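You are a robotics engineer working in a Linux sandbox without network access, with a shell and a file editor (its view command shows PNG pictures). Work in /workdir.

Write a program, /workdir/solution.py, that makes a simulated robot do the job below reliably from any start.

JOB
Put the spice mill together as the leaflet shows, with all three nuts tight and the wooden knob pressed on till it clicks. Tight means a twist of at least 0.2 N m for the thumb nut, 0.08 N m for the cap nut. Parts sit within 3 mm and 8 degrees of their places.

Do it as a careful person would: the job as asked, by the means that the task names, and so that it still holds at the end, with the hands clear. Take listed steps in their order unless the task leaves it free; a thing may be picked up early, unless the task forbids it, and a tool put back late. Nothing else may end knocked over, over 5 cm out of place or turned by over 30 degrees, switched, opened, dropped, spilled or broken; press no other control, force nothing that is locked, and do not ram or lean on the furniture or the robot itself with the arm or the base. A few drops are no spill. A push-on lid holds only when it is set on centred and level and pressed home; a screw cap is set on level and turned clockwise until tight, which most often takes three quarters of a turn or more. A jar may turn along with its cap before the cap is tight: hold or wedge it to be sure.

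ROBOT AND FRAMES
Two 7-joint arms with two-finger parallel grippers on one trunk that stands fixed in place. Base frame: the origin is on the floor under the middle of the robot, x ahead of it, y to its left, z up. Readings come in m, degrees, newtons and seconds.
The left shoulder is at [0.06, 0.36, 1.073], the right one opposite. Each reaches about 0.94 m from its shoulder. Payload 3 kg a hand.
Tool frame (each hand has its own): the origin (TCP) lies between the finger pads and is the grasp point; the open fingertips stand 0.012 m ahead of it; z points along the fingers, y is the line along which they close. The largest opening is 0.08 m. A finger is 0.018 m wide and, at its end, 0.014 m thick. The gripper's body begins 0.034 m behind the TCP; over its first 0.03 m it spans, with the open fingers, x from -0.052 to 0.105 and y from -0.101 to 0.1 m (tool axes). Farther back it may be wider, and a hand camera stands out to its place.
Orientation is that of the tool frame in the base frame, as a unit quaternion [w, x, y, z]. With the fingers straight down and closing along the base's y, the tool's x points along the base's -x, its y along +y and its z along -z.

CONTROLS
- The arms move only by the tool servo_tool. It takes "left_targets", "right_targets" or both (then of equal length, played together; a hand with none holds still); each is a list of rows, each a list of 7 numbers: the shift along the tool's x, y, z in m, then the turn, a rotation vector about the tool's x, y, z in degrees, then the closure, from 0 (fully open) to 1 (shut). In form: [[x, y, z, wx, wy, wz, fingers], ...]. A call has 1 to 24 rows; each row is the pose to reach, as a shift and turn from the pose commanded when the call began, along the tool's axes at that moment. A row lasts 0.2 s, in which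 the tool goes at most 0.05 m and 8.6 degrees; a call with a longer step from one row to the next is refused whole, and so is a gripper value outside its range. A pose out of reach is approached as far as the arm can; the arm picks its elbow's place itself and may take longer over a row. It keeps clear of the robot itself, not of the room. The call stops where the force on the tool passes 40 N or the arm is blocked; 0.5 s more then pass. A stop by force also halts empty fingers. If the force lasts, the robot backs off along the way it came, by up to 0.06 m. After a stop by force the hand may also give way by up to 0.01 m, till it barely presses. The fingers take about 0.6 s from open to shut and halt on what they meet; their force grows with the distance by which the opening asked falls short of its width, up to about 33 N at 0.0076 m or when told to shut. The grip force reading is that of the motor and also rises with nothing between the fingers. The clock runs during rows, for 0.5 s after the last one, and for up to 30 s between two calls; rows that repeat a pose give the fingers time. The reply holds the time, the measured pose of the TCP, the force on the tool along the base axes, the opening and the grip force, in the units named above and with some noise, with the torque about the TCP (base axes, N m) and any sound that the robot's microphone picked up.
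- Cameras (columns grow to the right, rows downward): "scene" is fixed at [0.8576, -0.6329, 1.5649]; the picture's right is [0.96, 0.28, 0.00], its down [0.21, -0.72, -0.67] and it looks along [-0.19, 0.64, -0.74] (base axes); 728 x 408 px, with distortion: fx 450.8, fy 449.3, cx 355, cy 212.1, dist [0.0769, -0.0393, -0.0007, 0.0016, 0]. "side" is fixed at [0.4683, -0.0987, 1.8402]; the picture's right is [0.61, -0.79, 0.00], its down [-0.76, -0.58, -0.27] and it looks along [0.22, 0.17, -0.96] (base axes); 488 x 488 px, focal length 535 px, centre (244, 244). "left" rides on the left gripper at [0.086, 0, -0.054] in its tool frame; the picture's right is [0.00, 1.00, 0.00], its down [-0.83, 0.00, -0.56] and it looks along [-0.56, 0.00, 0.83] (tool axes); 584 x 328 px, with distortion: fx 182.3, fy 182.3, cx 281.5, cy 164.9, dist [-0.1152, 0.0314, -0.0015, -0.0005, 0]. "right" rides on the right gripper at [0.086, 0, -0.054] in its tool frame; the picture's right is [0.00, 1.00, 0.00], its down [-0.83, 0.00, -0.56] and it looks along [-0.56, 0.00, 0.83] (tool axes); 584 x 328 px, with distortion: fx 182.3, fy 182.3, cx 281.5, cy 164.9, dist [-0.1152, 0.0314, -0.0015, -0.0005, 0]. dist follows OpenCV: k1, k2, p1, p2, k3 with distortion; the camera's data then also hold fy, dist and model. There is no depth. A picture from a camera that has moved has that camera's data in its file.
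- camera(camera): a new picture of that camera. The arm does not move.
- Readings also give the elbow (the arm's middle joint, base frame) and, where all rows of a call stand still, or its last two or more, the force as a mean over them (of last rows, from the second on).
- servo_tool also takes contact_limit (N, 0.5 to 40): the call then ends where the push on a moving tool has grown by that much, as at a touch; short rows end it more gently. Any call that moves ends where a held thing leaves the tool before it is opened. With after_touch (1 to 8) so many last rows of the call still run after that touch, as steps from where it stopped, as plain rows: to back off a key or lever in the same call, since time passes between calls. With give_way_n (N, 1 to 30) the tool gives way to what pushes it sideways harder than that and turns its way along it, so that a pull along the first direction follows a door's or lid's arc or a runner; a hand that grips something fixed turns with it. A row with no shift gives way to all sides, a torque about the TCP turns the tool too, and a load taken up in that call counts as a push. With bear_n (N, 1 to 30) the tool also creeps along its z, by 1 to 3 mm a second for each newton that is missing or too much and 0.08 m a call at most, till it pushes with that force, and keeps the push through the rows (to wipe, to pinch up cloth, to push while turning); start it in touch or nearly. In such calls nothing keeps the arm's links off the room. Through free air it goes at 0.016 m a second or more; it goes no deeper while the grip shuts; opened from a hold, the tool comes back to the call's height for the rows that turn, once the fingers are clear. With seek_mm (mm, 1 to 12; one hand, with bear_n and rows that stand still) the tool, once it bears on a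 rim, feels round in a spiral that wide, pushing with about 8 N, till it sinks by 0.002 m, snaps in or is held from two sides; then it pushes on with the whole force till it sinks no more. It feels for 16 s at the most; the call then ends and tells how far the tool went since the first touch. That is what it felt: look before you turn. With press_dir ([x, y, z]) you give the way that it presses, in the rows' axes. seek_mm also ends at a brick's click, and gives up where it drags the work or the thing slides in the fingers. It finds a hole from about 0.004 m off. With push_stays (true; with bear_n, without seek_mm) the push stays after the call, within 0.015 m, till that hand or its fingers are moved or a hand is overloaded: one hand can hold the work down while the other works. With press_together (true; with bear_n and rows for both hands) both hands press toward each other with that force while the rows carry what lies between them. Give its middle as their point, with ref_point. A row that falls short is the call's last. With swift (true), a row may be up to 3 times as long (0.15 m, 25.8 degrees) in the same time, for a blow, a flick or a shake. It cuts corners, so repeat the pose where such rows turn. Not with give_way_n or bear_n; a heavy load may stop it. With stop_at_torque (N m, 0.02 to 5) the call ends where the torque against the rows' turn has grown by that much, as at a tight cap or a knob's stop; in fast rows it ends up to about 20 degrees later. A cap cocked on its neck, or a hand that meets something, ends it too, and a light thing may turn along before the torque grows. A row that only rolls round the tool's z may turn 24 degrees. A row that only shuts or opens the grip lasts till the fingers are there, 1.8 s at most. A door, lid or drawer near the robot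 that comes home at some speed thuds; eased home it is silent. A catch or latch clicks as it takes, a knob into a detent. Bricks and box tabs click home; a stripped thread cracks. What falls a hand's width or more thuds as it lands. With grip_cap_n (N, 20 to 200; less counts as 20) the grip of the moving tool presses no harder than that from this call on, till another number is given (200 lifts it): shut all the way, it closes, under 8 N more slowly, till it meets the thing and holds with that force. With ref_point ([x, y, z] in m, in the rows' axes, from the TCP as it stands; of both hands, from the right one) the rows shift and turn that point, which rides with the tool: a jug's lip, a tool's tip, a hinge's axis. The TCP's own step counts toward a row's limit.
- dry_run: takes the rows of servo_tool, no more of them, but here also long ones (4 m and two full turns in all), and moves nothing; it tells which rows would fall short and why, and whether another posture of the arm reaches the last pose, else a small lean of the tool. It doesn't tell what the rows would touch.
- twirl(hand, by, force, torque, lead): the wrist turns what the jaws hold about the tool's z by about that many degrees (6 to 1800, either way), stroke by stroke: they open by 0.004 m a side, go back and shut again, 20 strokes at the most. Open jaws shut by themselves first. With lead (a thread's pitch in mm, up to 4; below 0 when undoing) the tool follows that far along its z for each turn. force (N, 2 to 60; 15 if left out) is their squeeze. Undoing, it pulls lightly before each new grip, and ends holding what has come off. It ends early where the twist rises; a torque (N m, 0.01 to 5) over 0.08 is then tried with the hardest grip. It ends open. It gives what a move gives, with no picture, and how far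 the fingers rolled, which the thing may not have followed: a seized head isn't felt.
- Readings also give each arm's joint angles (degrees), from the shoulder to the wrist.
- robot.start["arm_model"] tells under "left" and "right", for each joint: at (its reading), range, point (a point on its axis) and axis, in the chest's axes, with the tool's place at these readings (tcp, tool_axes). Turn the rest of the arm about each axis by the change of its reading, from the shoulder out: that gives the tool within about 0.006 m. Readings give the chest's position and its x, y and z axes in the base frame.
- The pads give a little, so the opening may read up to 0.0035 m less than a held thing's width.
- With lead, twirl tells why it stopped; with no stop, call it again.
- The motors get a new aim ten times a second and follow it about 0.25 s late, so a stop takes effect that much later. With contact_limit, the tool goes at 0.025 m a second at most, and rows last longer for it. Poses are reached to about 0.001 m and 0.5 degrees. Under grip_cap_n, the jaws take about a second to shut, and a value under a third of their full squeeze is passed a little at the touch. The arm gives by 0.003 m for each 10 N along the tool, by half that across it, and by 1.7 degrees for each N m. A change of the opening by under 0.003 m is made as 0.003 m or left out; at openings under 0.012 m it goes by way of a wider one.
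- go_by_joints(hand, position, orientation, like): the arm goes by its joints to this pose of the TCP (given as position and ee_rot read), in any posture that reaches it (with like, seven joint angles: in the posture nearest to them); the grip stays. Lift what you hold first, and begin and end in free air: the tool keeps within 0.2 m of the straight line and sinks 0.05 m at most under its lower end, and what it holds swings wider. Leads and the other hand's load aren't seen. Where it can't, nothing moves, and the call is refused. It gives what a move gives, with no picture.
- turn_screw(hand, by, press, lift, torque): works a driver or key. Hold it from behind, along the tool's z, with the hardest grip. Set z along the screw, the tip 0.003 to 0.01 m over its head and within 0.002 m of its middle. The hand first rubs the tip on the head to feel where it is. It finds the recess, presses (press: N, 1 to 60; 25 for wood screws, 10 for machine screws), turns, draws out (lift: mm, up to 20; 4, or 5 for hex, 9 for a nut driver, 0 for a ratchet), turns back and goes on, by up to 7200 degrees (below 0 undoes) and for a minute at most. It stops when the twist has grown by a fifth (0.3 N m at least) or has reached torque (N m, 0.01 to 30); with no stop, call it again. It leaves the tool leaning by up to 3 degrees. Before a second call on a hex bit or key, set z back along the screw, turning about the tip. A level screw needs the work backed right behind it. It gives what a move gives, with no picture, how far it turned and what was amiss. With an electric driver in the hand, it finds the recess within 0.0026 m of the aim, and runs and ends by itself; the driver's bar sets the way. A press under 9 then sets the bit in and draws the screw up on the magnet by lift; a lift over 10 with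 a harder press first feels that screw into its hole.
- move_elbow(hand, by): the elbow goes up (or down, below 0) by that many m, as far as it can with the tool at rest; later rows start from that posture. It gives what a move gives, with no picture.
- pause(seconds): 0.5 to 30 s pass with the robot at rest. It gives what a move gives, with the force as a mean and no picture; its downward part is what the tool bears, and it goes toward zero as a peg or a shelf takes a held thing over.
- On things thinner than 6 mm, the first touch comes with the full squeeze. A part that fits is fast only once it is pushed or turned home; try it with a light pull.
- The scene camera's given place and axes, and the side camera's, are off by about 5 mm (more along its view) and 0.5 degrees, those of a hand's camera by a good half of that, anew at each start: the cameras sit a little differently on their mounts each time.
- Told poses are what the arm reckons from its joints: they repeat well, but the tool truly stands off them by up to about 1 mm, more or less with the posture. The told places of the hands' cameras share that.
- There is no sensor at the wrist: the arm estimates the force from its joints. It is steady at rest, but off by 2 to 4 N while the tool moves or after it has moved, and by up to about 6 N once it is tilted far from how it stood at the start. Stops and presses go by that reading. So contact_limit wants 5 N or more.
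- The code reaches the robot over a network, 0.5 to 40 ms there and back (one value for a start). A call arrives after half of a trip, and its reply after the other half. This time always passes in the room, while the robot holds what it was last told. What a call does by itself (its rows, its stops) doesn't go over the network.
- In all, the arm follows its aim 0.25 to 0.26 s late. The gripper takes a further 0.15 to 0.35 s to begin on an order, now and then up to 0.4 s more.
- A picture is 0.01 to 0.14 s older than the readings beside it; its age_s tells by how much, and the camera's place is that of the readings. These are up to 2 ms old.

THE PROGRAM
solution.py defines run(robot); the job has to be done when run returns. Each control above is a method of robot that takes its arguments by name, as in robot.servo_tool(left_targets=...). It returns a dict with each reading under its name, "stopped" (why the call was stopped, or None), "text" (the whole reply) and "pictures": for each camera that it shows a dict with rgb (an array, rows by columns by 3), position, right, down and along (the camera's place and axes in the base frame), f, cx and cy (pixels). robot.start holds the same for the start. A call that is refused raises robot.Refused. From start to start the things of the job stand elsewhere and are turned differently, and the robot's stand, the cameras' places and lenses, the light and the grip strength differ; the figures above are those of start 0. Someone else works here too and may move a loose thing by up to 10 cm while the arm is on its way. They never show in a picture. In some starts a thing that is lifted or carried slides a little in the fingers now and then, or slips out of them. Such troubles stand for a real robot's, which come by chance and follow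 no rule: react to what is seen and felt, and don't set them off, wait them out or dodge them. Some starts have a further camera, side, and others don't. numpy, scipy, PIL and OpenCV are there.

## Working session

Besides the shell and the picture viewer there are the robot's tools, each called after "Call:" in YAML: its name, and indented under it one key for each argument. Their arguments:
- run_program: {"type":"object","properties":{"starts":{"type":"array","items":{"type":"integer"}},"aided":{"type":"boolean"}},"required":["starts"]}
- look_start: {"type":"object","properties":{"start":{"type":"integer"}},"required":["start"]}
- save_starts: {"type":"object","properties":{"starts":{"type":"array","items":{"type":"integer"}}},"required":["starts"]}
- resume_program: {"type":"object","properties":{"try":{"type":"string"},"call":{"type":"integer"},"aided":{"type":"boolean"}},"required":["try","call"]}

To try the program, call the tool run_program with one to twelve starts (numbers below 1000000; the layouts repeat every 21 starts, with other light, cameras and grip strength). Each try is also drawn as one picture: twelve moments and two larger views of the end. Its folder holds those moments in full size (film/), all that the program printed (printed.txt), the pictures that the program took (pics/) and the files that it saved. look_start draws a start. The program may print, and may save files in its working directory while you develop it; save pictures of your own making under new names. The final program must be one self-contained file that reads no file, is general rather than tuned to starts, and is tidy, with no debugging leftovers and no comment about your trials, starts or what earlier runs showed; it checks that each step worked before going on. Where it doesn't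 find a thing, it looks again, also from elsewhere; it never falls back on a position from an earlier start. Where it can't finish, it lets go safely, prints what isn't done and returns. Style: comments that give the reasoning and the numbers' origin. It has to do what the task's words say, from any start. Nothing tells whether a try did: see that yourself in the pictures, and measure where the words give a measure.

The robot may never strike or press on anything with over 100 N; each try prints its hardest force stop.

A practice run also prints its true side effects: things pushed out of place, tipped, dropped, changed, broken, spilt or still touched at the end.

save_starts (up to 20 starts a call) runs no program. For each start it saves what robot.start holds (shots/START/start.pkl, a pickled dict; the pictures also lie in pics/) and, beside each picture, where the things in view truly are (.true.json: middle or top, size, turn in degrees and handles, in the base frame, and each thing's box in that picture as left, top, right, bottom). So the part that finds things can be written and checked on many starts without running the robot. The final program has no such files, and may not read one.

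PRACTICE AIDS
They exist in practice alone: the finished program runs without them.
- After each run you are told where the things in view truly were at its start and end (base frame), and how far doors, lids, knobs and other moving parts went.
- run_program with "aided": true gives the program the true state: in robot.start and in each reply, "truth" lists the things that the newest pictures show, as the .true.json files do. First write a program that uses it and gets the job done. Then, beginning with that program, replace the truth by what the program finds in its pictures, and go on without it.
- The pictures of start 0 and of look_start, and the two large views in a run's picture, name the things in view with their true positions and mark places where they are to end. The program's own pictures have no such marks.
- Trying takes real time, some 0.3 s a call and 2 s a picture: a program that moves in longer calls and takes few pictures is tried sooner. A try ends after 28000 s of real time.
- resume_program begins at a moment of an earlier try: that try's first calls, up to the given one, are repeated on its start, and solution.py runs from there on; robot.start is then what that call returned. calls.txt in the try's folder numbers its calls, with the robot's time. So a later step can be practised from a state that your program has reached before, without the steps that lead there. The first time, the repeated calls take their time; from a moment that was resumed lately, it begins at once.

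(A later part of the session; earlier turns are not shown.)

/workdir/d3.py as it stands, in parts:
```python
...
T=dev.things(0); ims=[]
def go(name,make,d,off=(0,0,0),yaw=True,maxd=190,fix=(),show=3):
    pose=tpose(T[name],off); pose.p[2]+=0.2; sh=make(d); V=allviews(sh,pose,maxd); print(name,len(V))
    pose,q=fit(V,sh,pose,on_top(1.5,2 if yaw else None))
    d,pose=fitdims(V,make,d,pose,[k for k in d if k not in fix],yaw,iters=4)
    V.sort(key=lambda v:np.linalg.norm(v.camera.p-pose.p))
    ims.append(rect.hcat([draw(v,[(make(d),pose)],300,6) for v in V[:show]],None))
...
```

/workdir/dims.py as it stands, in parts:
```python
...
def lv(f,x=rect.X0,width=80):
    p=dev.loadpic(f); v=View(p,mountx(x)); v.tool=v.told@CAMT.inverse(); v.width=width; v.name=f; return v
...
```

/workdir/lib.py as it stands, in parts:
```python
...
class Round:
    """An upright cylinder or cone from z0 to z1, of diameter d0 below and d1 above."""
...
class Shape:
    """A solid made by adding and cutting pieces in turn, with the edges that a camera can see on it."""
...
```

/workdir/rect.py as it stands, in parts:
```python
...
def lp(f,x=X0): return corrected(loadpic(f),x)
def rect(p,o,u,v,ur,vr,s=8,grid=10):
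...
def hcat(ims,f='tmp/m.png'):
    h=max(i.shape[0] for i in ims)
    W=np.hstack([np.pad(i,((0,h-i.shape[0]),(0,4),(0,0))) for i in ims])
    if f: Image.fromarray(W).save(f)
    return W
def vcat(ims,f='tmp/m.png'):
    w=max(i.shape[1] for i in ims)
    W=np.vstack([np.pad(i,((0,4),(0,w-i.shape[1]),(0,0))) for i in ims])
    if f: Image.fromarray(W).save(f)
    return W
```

View /workdir/tmp/m.png

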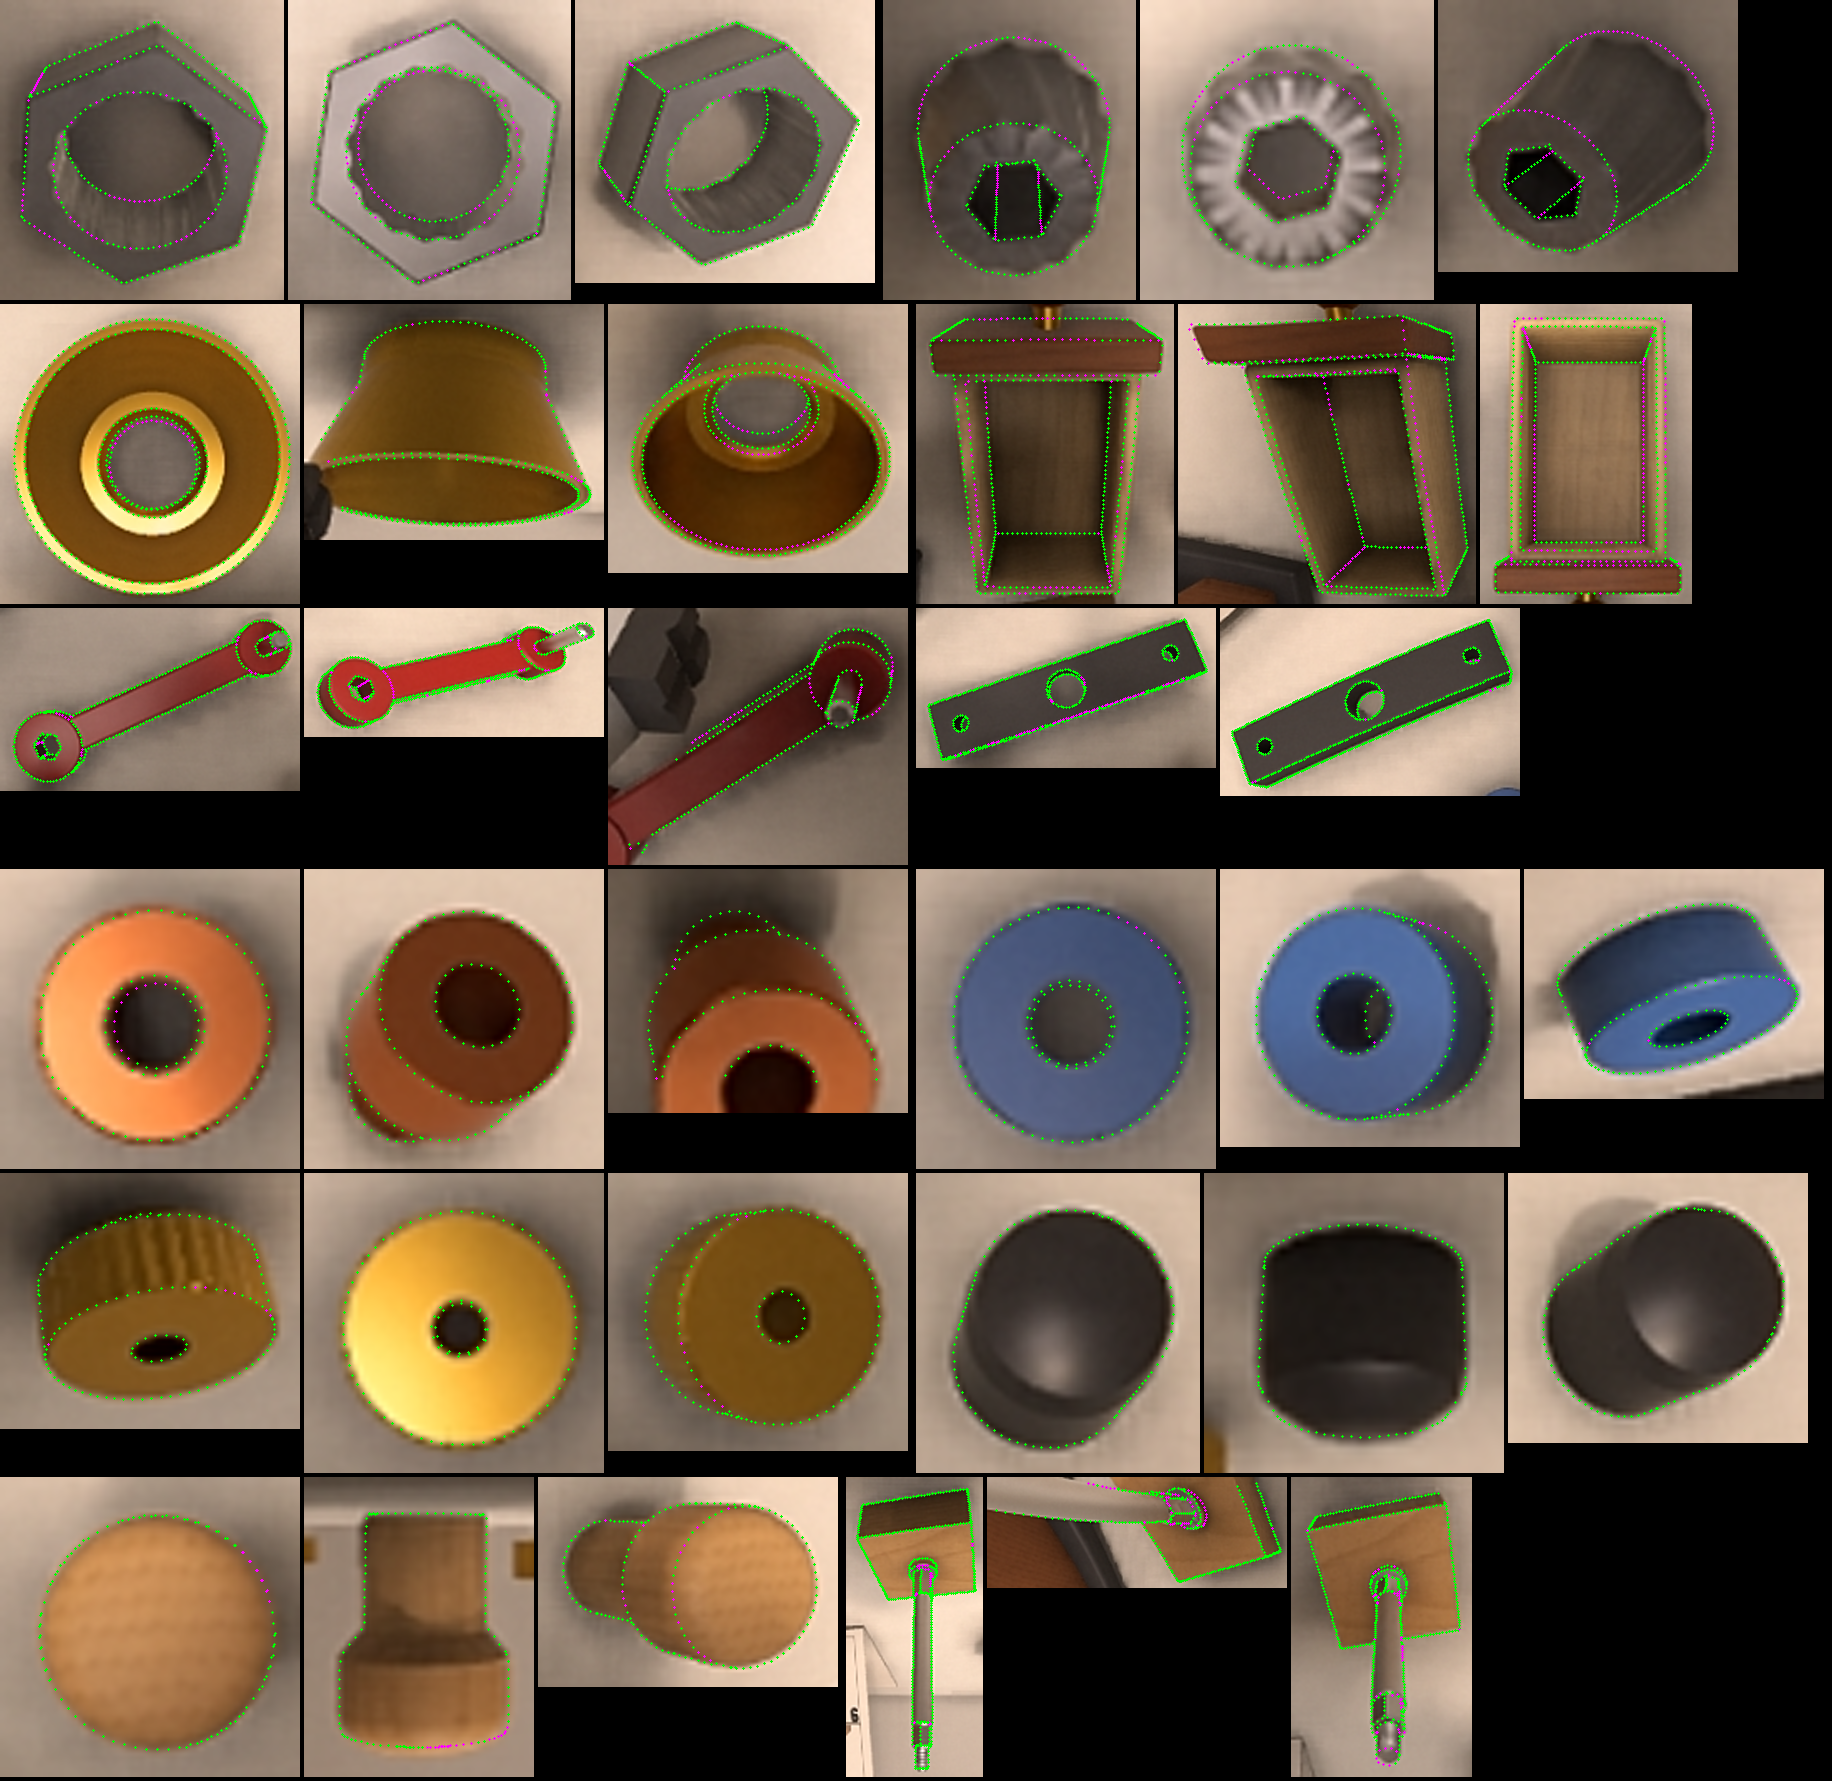

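```bash
cd /workdir; python3 - <<'E'
src=open('d3.py').read().split("go('ring burr'")[0]
exec(src)
go('brass hopper',lambda d:Shape(Round(d['b'],0,d['z1']),Round(d['b'],d['z1'],d['h'],d['t']),Round(d['ib'],d['f'],d['h']+0.01,d['it'],cut=True),Round(d['ho'],11,d['f']+0.01,cut=True),Round(54,-0.01,11.01,cut=True),step=2),dict(b=60,z1=12,h=42,t=82,ib=52,f=15,it=76,ho=37),yaw=False,maxd=260)
go('spice drawer',lambda d:Shape(box(-d['w'],d['w'],0,d['l'],0,d['h']),box(-d['i'],d['i'],d['f'],d['l']-d['t'],d['b'],d['h']+0.01,cut=True),box(-d['pw'],d['pw'],-d['pt'],0,0,d['ph']),step=2),dict(w=27,l=83,h=37,i=23.5,f=3.5,t=3.5,b=3,pw=30,pt=8,ph=43),off=(0,-28,0))
from rect import *
a=lv('runs/006_start0/f0.png'); b=lv('runs/006_start0/f1.0.png'); c=lv('runs/006_start0/f0.5.png')
def fr(f,o,u,v,ur,vr,s):
    V=lv(f); p=lp(f); T=V.tool
    return rect(p,T(np.array(o,float))/1000,T.R@np.array(u,float),T.R@np.array(v,float),ur,vr,s,5)
r=hcat([fr('runs/006_start0/f1.0.png',[9,0,0],[0,1,0],[0,0,1],(-32,32),(-40,18),9),fr('runs/006_start0/f0.png',[9,0,0],[0,1,0],[0,0,1],(25,72),(-40,18),9),fr('runs/006_start0/f0.png',[0,40,0],[1,0,0],[0,0,1],(-22,22),(-40,18),9)],None)
vcat([hcat(ims,None),r])
E
```

```text
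brass hopper 3
{'b': (59.54, 0.14), 'z1': (12.06, 0.31), 'h': (41.67, 0.03), 't': (82.35, 0.05), 'ib': (53.44, 0.09), 'f': (11.85, 0.14), 'it': (76.1, 0.05), 'ho': (40.69, 0.06)} [917.67 339.61 740.2 ] -116.0 0.91
spice drawer 7
{'w': (25.86, 0.02), 'l': (83.01, 0.04), 'h': (36.08, 0.02), 'i': (22.86, 0.02), 'f': (3.55, 0.03), 't': (3.14, 0.04), 'b': (3.77, 0.05), 'pw': (29.19, 0.04), 'pt': (8.99, 0.03), 'ph': (43.96, 0.05)} [627.74 229.9  740.2 ] -90.09 0.71
```

View /workdir/tmp/m.png

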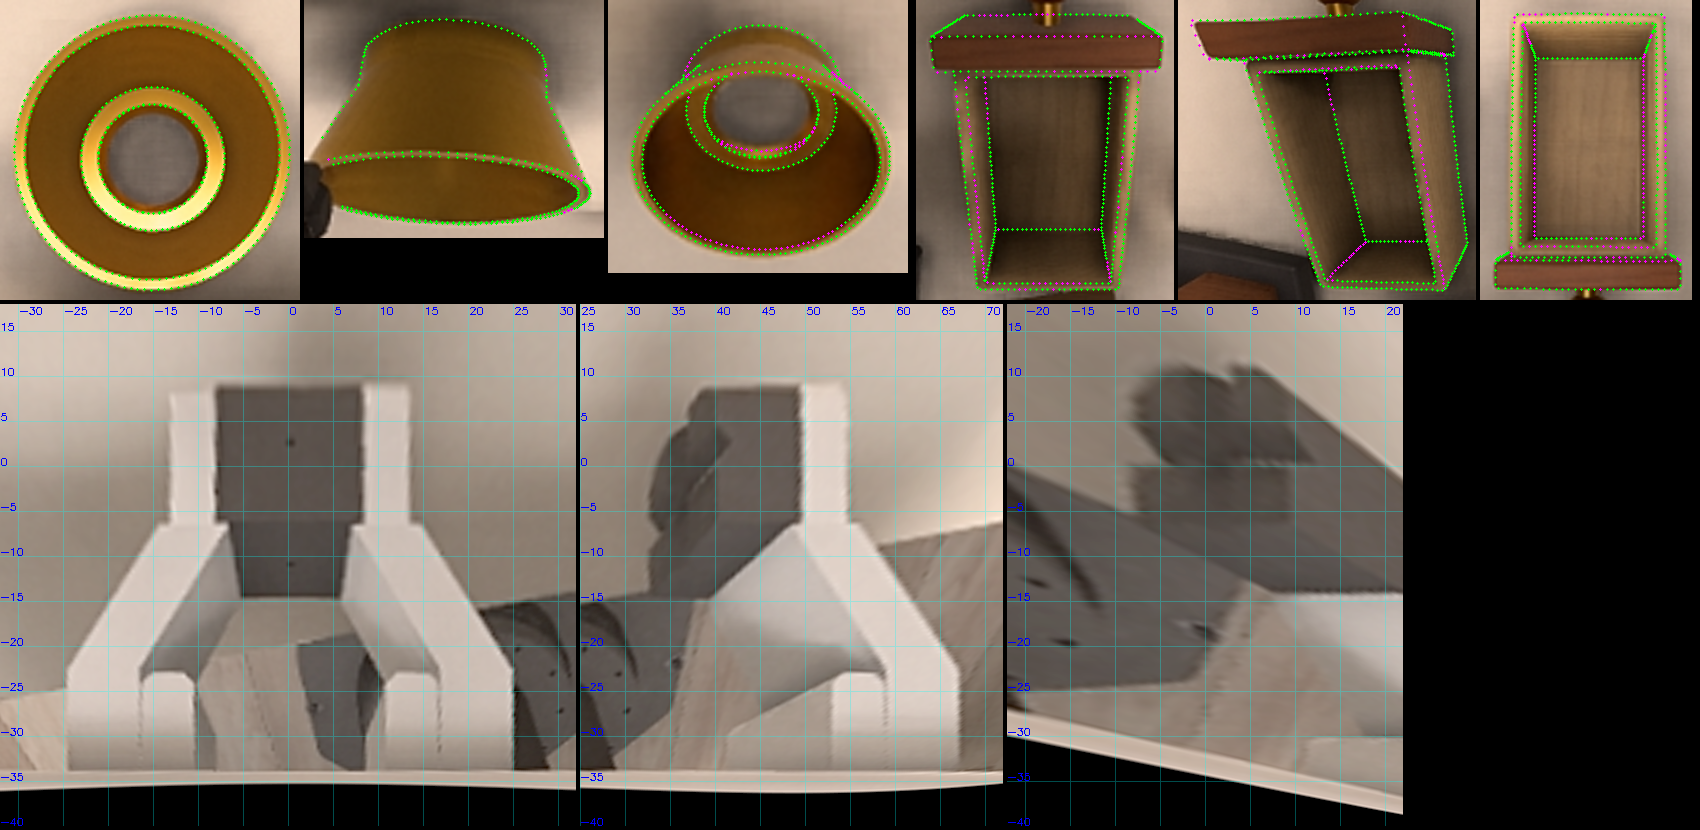

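```bash
cd /workdir; ls; ls src runs; cat mk.sh; cat src/a_geom.py
```

```text
ba.py
base0.py
d1.py
d2.py
d3.py
dev.py
dims.py
e1.py
e2.py
e3.py
e4.py
e5.py
lib.py
mk.sh
mont.py
pics
rect.py
runs
shots
solution.py
src
start0
tmp
runs:
002_start0
003_start0
004_start0
006_start0
007_start0

src:
a_geom.py
b_models.py
c_view.py
#!/bin/bash
cd /workdir; cat src/[a-y]_*.py > lib.py
import itertools

import cv2
import numpy as np
from scipy.ndimage import map_coordinates, maximum_filter
from scipy.optimize import least_squares
from scipy.spatial.transform import Rotation

# Lengths are millimetres and angles degrees throughout; only class Arm speaks metres to the robot.
X, Y, Z = np.eye(3)


def turn(axis, degrees):
    return Rotation.from_rotvec(np.asarray(axis, float) * degrees, degrees=True).as_matrix()


def heading(degrees):
    return np.array([np.cos(np.radians(degrees)), np.sin(np.radians(degrees)), 0.0])


def bearing(vector):
    return float(np.degrees(np.arctan2(vector[1], vector[0])))


def wrap(degrees, period=360.0):
    return (degrees + period / 2) % period - period / 2


def flat(vector):
    return float(np.hypot(vector[0], vector[1]))


def unit(vectors):
    return vectors / (np.linalg.norm(vectors, axis=-1, keepdims=True) + 1e-12)


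class Pose:
    """A rigid placement: rotation R and origin p."""

    def __init__(self, p=(0, 0, 0), R=np.eye(3)):
        self.p, self.R = np.array(p, float), np.array(R, float)

    @staticmethod
    def upright(p, yaw=0.0):
        return Pose(p, turn(Z, yaw))

    def __matmul__(self, other):
        return Pose(self.p + self.R @ other.p, self.R @ other.R)

    def __call__(self, points):
        return np.asarray(points, float) @ self.R.T + self.p

    def inverse(self):
        return Pose(-self.R.T @ self.p, self.R.T)

    def shifted(self, by):
        return Pose(self.p + by, self.R)

    def turned(self, axis, degrees, about=None):
        about, R = self.p if about is None else about, turn(axis, degrees)
        return Pose(about + R @ (self.p - about), R @ self.R)

    def angle_to(self, other):
        return float(np.degrees(Rotation.from_matrix(self.R.T @ other.R).magnitude()))

    def toward(self, other, share):
        spin = Rotation.from_matrix(self.R.T @ other.R).as_rotvec() * share
        return Pose(self.p + (other.p - self.p) * share, self.R @ Rotation.from_rotvec(spin).as_matrix())

    @property
    def yaw(self):
        return bearing(self.R[:, 0])

    @property
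    def lean(self):
        return float(np.degrees(np.arccos(np.clip(self.R[2, 2], -1, 1))))


class Round:
    """An upright cylinder or cone from z0 to z1, of diameter d0 below and d1 above."""

    def __init__(self, d0, z0, z1, d1=None, at=(0, 0), cut=False):
        self.r0, self.r1 = d0 / 2, (d0 if d1 is None else d1) / 2
        self.z0, self.z1, self.at, self.cut = z0, z1, np.array([*at, 0.0]), cut

    def depth(self, points):
        """How far points lie outside (below 0: inside), roughly."""
        z = points[..., 2]
        radius = self.r0 + (self.r1 - self.r0) * np.clip((z - self.z0) / (self.z1 - self.z0), 0, 1)
        out = np.hypot(points[..., 0] - self.at[0], points[..., 1] - self.at[1]) - radius
        return np.maximum(out, np.maximum(self.z0 - z, z - self.z1))

    def creases(self, step):
        for radius, z in ((self.r0, self.z0), (self.r1, self.z1)):
            angle = np.linspace(0, 2 * np.pi, max(12, int(2 * np.pi * radius / step)), endpoint=False)
            out = np.c_[np.cos(angle), np.sin(angle), 0 * angle]
            yield self.at + out * radius + Z * z, np.cross(Z, out)

    def outlines(self, eye, step):
        """The two lines along which sight rays from eye graze the side."""
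        eye = eye - self.at
        radius = self.r0 + (self.r1 - self.r0) * (eye[2] - self.z0) / (self.z1 - self.z0)
        if abs(radius) < flat(eye):
            for side in (-1, 1):
                out = heading(bearing(eye) + side * np.degrees(np.arccos(radius / flat(eye))))
                yield segment(self.at + out * self.r0 + Z * self.z0, self.at + out * self.r1 + Z * self.z1, step)


class Prism:
    """An upright prism over a convex polygon whose corners run anticlockwise."""

    def __init__(self, corners, z0, z1, cut=False):
        self.corners, self.z0, self.z1, self.cut = np.array(corners, float), z0, z1, cut
        along = unit(np.roll(self.corners, -1, 0) - self.corners)
        self.normals = np.c_[along[:, 1], -along[:, 0]]
        self.offsets = (self.normals * self.corners).sum(1)

    def depth(self, points):
        out = np.maximum(self.z0 - points[..., 2], points[..., 2] - self.z1)
        for (nx, ny), offset in zip(self.normals, self.offsets):
            out = np.maximum(out, points[..., 0] * nx + points[..., 1] * ny - offset)
        return out

    def creases(self, step):
        for a, b in zip(self.corners, np.roll(self.corners, -1, 0)):
            yield segment([*a, self.z0], [*b, self.z0], step)
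            yield segment([*a, self.z1], [*b, self.z1], step)
            yield segment([*a, self.z0], [*a, self.z1], step)

    def outlines(self, eye, step):
        return ()


def segment(a, b, step):
    a, b = np.array(a, float), np.array(b, float)
    count = max(2, int(np.linalg.norm(b - a) / step))
    return a + np.outer((np.arange(count) + 0.5) / count, b - a), np.tile(unit(b - a), (count, 1))


def box(x0, x1, y0, y1, z0, z1, cut=False):
    return Prism([(x0, y0), (x1, y0), (x1, y1), (x0, y1)], z0, z1, cut)


def hexagon(across_flats, z0, z1, cut=False):
    """A hexagon with two flats facing along x, as on all keyed parts of the mill."""
    return Prism([heading(30 + 60 * k)[:2] * across_flats / np.sqrt(3) for k in range(6)], z0, z1, cut)


class Shape:
    """A solid made by adding and cutting pieces in turn, with the edges that a camera can see on it."""

    def __init__(self, *pieces, step=1.2):
        self.pieces, self.step = pieces, step
        points, tangents = (np.vstack(c) for c in zip(*(c for p in pieces for c in p.creases(step))))
        # The share of a small circle round an edge that lies in the solid tells a sharp crease from
        # a shallow one, and both from lines that are buried or in the air.
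        a = unit(np.cross(tangents, [0.3, 0.2, 1.0]))
        angle = (np.arange(24)[:, None, None] + 0.37) * np.pi / 12
        ring = points + 0.3 * (a * np.cos(angle) + np.cross(tangents, a) * np.sin(angle))
        share = (self.depth(ring) < 0).mean(0)
        real = (share > 0.05) & (share < 0.95) & (abs(share - 0.5) > 0.03)
        self.points, self.tangents, self.sharp = points[real], tangents[real], abs(share[real] - 0.5) > 0.15
        self.low, self.high = self.points.min(0), self.points.max(0)
        self.radius = float(np.hypot(*self.points[:, :2].T).max())

    def depth(self, points):
        out = np.full(points.shape[:-1], 1e6)
        for piece in self.pieces:
            out = np.maximum(out, -piece.depth(points)) if piece.cut else np.minimum(out, piece.depth(points))
        return out

    def blocks(self, points, eye, margin=-0.12):
        """Whether the solid, grown by margin, stands between each of points and eye."""
        rays = unit(eye - points) + 1e-9
        ends = (np.stack([self.low - 2 - margin, self.high + 2 + margin])[:, None] - points) / rays
        near = np.maximum(ends.min(0).max(1), 0.5)
        far = np.minimum(ends.max(0).min(1), np.linalg.norm(eye - points, axis=1))
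        blocked, crossing = np.zeros(len(points), bool), far > near
        steps = near[crossing] + (far - near)[crossing] * np.linspace(0, 1, 48)[:, None] ** 1.7
        blocked[crossing] = (self.depth(points[crossing] + steps[..., None] * rays[crossing]) < margin).any(0)
        return blocked

    def edges(self, eye):
        """Points and tangents of the sharp creases and the outlines that are seen from eye."""
        behind = self.points + unit(self.points - eye) * np.array([0.5, 1.5])[:, None, None]
        wanted = self.sharp | (self.depth(behind) > 0).all(0)
        points, tangents = [self.points[wanted]], [self.tangents[wanted]]
        for piece in self.pieces:
            if not piece.cut:
                for line, along in piece.outlines(eye, self.step):
                    bare = abs(self.depth(line)) < 0.05
                    points.append(line[bare])
                    tangents.append(along[bare])
        points, tangents = np.vstack(points), np.vstack(tangents)
        seen = ~self.blocks(points, eye)
        return points[seen], tangents[seen]
```

```bash
cd /workdir; cat src/b_models.py; cat src/c_view.py
```

```text
def lathe(*profile):
    """Pieces of a turned body from (diameter, height) pairs, bottom to top."""
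    return [Round(d0, z0, z1, d1) for (d0, z0), (d1, z1) in zip(profile, profile[1:]) if z1 > z0]


TABLE = 740.0
FINGER = Shape(box(-9, 9, 0, 14.5, -9, 12), box(-10, 10, 2, 20, -22, -6), box(-11, 11, 6, 27, -36, -18), step=3)
PALM = Shape(box(-20, 20, -101, 101, -60, -34), step=8)


def hand_pieces(width):
    return [(PALM, Pose()), (FINGER, Pose(Y * width / 2)), (FINGER, Pose.upright(-Y * width / 2, 180))]


class View:
    """One picture with its camera. mount corrects the told place of the camera; tool and width say where the hand was."""

    def __init__(self, picture, mount=None, tool=None, width=0.0):
        self.rgb = np.asarray(picture["rgb"], np.float32)
        left, _, right = np.linalg.svd(np.c_[picture["right"], picture["down"], picture["along"]])
        self.told = Pose(np.asarray(picture["position"]) * 1000, left @ right)
        self.camera = self.told @ (mount or Pose())
        self.focal = np.array([picture["f"], picture.get("fy", picture["f"])], float)
        self.centre = np.array([picture["cx"], picture["cy"]], float)
        self.dist = np.array(picture.get("dist", np.zeros(5)), float)
        self.tool, self.width = tool, width
        self.smooth = cv2.GaussianBlur(self.rgb, (0, 0), 0.6)

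    def project(self, points, camera=None):
        local = (camera or self.camera).inverse()(points)
        x, y = (local[..., i] / np.maximum(local[..., 2], 1.0) for i in (0, 1))
        k1, k2, p1, p2, k3 = self.dist
        r2 = np.minimum(x * x + y * y, 6.0)  # the lens polynomial holds only within the picture
        scale = 1 + r2 * (k1 + r2 * (k2 + r2 * k3))
        bent = np.stack([x * scale + 2 * p1 * x * y + p2 * (r2 + 2 * x * x),
                         y * scale + 2 * p2 * x * y + p1 * (r2 + 2 * y * y)], -1)
        return bent * self.focal + self.centre

    def shows(self, points, hiding=(), border=4):
        """Which points lie in the picture, clear of the hand and of the (shape, pose) pairs in hiding."""
        pixel = self.project(points)
        ok = (pixel > border).all(-1) & (pixel < np.array(self.rgb.shape[1::-1]) - 1 - border).all(-1)
        if self.tool is not None:
            hiding = [*hiding, *((shape, self.tool @ pose) for shape, pose in hand_pieces(self.width))]
        for shape, pose in hiding:
            local = pose.inverse()
            ok[ok] = ~shape.blocks(local(points[ok]), local(self.camera.p), margin=1.0)
        return ok

    def colours(self, pixels):
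        return np.stack([map_coordinates(self.smooth[..., c], [pixels[..., 1], pixels[..., 0]], order=1, mode="nearest")
                         for c in range(3)], -1)


class Trace:
    """The edges of a shape as one view should show them, with the picture's contrast across each."""

    STEP = 0.5  # pixels between samples across an edge

    def __init__(self, view, shape, pose, span, hiding=()):
        points, tangents = shape.edges(pose.inverse()(view.camera.p))
        seen = view.shows(pose(points), hiding)
        points, tangents = points[seen], tangents[seen]
        pixels = view.project(pose(points))
        along = view.project(pose(points + tangents)) - pixels
        # An edge that points at the camera has no direction in the picture.
        broad = np.linalg.norm(along, axis=1) * np.linalg.norm(pose(points) - view.camera.p, axis=1) > 0.25 * view.focal[0]
        self.view, self.points, self.pixels, along = view, points[broad], pixels[broad], unit(along[broad])
        self.normals = np.c_[-along[:, 1], along[:, 0]]
        self.offsets = np.arange(-span, span + 0.01, self.STEP)
        across = np.arange(-span - 0.5, span + 0.51, self.STEP)[:, None] * self.normals[:, None]
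        colour = sum(view.colours((self.pixels + side * along)[:, None] + across) for side in (-0.9, 0, 0.9)) / 3
        # Contrast counts relative to brightness, so that edges in the shade weigh as much as lit ones.
        level = colour.mean((1, 2))[:, None] + 40
        self.contrast = np.linalg.norm(colour[:, 2:] - colour[:, :-2], axis=2) / level

    def shift(self, pose, camera=None):
        """How many pixels each edge moves across itself when the shape takes another pose."""
        return ((self.view.project(pose(self.points), camera) - self.pixels) * self.normals).sum(1)

    def support(self, shifts):
        """The summed edge evidence, at most 1 a point, for each row of shifts."""
        index = np.rint((shifts - self.offsets[0]) / self.STEP).astype(int)
        inside = (index >= 0) & (index < len(self.offsets))
        evidence = self.contrast / (self.contrast + 0.12)
        return (evidence[np.arange(len(self.points)), np.clip(index, 0, len(self.offsets) - 1)] * inside).sum(-1)

    def peaks(self, spread):
        """The offset of the likeliest real edge for each point, and a weight that is 0 where there is none."""
        c, rows = self.contrast, np.arange(len(self.points))
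        is_peak = (c[:, 1:-1] >= c[:, :-2]) & (c[:, 1:-1] > c[:, 2:])
        merit = is_peak * c[:, 1:-1] * np.exp(-0.5 * (self.offsets[1:-1] / spread) ** 2)
        best = merit.argmax(1) + 1
        before, top, after = c[rows, best - 1], c[rows, best], c[rows, best + 1]
        found = self.offsets[best] + self.STEP * 0.5 * (before - after) / np.minimum(before - 2 * top + after, -1e-9)
        weight = (merit.max(1) > 0) * np.clip((top - 0.03) / 0.15, 0, 1)
        return np.where(weight > 0, found, 0.0), weight


def displaced(pose, freedoms, amounts):
    """pose moved by amounts along freedoms: ("slide", direction, reach) or ("spin", axis, reach, centre)."""
    moved = pose
    for (kind, axis, _, *centre), amount in zip(freedoms, amounts):
        moved = moved.shifted(axis * amount) if kind == "slide" else moved.turned(axis, amount, *centre)
    return moved


def on_top(reach, yaw_reach=None):
    """The freedoms of a thing that stands upright."""
    return [("slide", X, reach), ("slide", Y, reach)] + ([] if yaw_reach is None else [("spin", Z, yaw_reach)])


def fit(views, shape, pose, freedoms, hiding=()):
    """Fit shape to the edges in views, starting from pose.

    Each freedom is first searched on a grid as far as its reach, then all are refined together.
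    Returns the pose and the share of the expected edges that were found within a pixel of it.
    """
    def linear(traces):
        return [np.stack([t.shift(displaced(pose, freedoms, 0.1 * e)) / 0.1 for e in np.eye(len(freedoms))], 1) for t in traces]

    def trace(span):
        return [t for t in (Trace(v, shape, pose, span, hiding) for v in views) if len(t.points) > 5]

    reach = np.array([f[2] for f in freedoms], float)
    traces = trace(3)
    if traces and reach.any():
        rates = np.max([np.percentile(abs(j), 90, axis=0) for j in linear(traces)], axis=0)
        traces = trace(min(30, int(np.linalg.norm(rates * reach)) + 2))
        # One grid step moves the edges by about a pixel.
        axes = [np.linspace(-r, r, 2 * min(int(np.ceil(r * rate)), 10) + 1) for r, rate in zip(reach, rates)]
        grid = np.array(list(itertools.product(*axes)))
        score = sum(np.concatenate([t.support(part @ j.T) for part in np.array_split(grid, len(grid) // 500 + 1)])
                    for t, j in zip(traces, linear(traces)))
        pose = displaced(pose, freedoms, grid[np.argmax(score)])
    quality = 0.0
    for spread in (1.5, 1.0, 0.8):
        traces = trace(3)
        if not traces:
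            return pose, 0.0
        slopes = np.vstack(linear(traces))
        found, weight = (np.concatenate(c) for c in zip(*(t.peaks(spread) for t in traces)))
        amounts = np.zeros(len(freedoms))
        for _ in range(6):
            w = weight / (1 + ((found - slopes @ amounts) / (0.5 * spread)) ** 2)
            amounts = np.linalg.solve((slopes.T * w) @ slopes + 0.05 * np.eye(len(freedoms)), (slopes.T * w) @ found)
        pose = displaced(pose, freedoms, amounts)
        quality = float(((abs(found - slopes @ amounts) < 1.0) * np.minimum(1, 3 * weight)).mean())
    return pose, quality


def fit_mount(views, shape, pose, spreads=(2.5, 1.5, 1.0, 0.8)):
    """Where a hand's camera truly sits, from views of one standing shape taken with the wrist turned differently.

    Returns the mount (the true camera in the told camera's axes), the shape's pose and the share of edges found.
    """
    mount, stands = views[0].told.inverse() @ views[0].camera, on_top(0, 0) + [("slide", Z, 0)]

    def moved(amounts):
        step = Pose(amounts[:3], Rotation.from_rotvec(amounts[3:6], degrees=True).as_matrix())
        return mount @ step, displaced(pose, stands, amounts[6:])

    for spread in spreads:
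        traces = [Trace(view, shape, pose, int(2 * spread) + 2) for view in views]
        found, weight = (np.concatenate(c) for c in zip(*(t.peaks(spread) for t in traces)))

        def misses(amounts):
            camera, place = moved(amounts)
            return weight * (np.concatenate([t.shift(place, t.view.told @ camera) for t in traces]) - found)

        best = least_squares(misses, np.zeros(10), loss="cauchy", f_scale=0.5 * spread)
        mount, pose = moved(best.x)
        for view in views:
            view.camera = view.told @ mount
    return mount, pose, float(((abs(best.fun) < 1) * np.minimum(1, 3 * weight)).mean())
```

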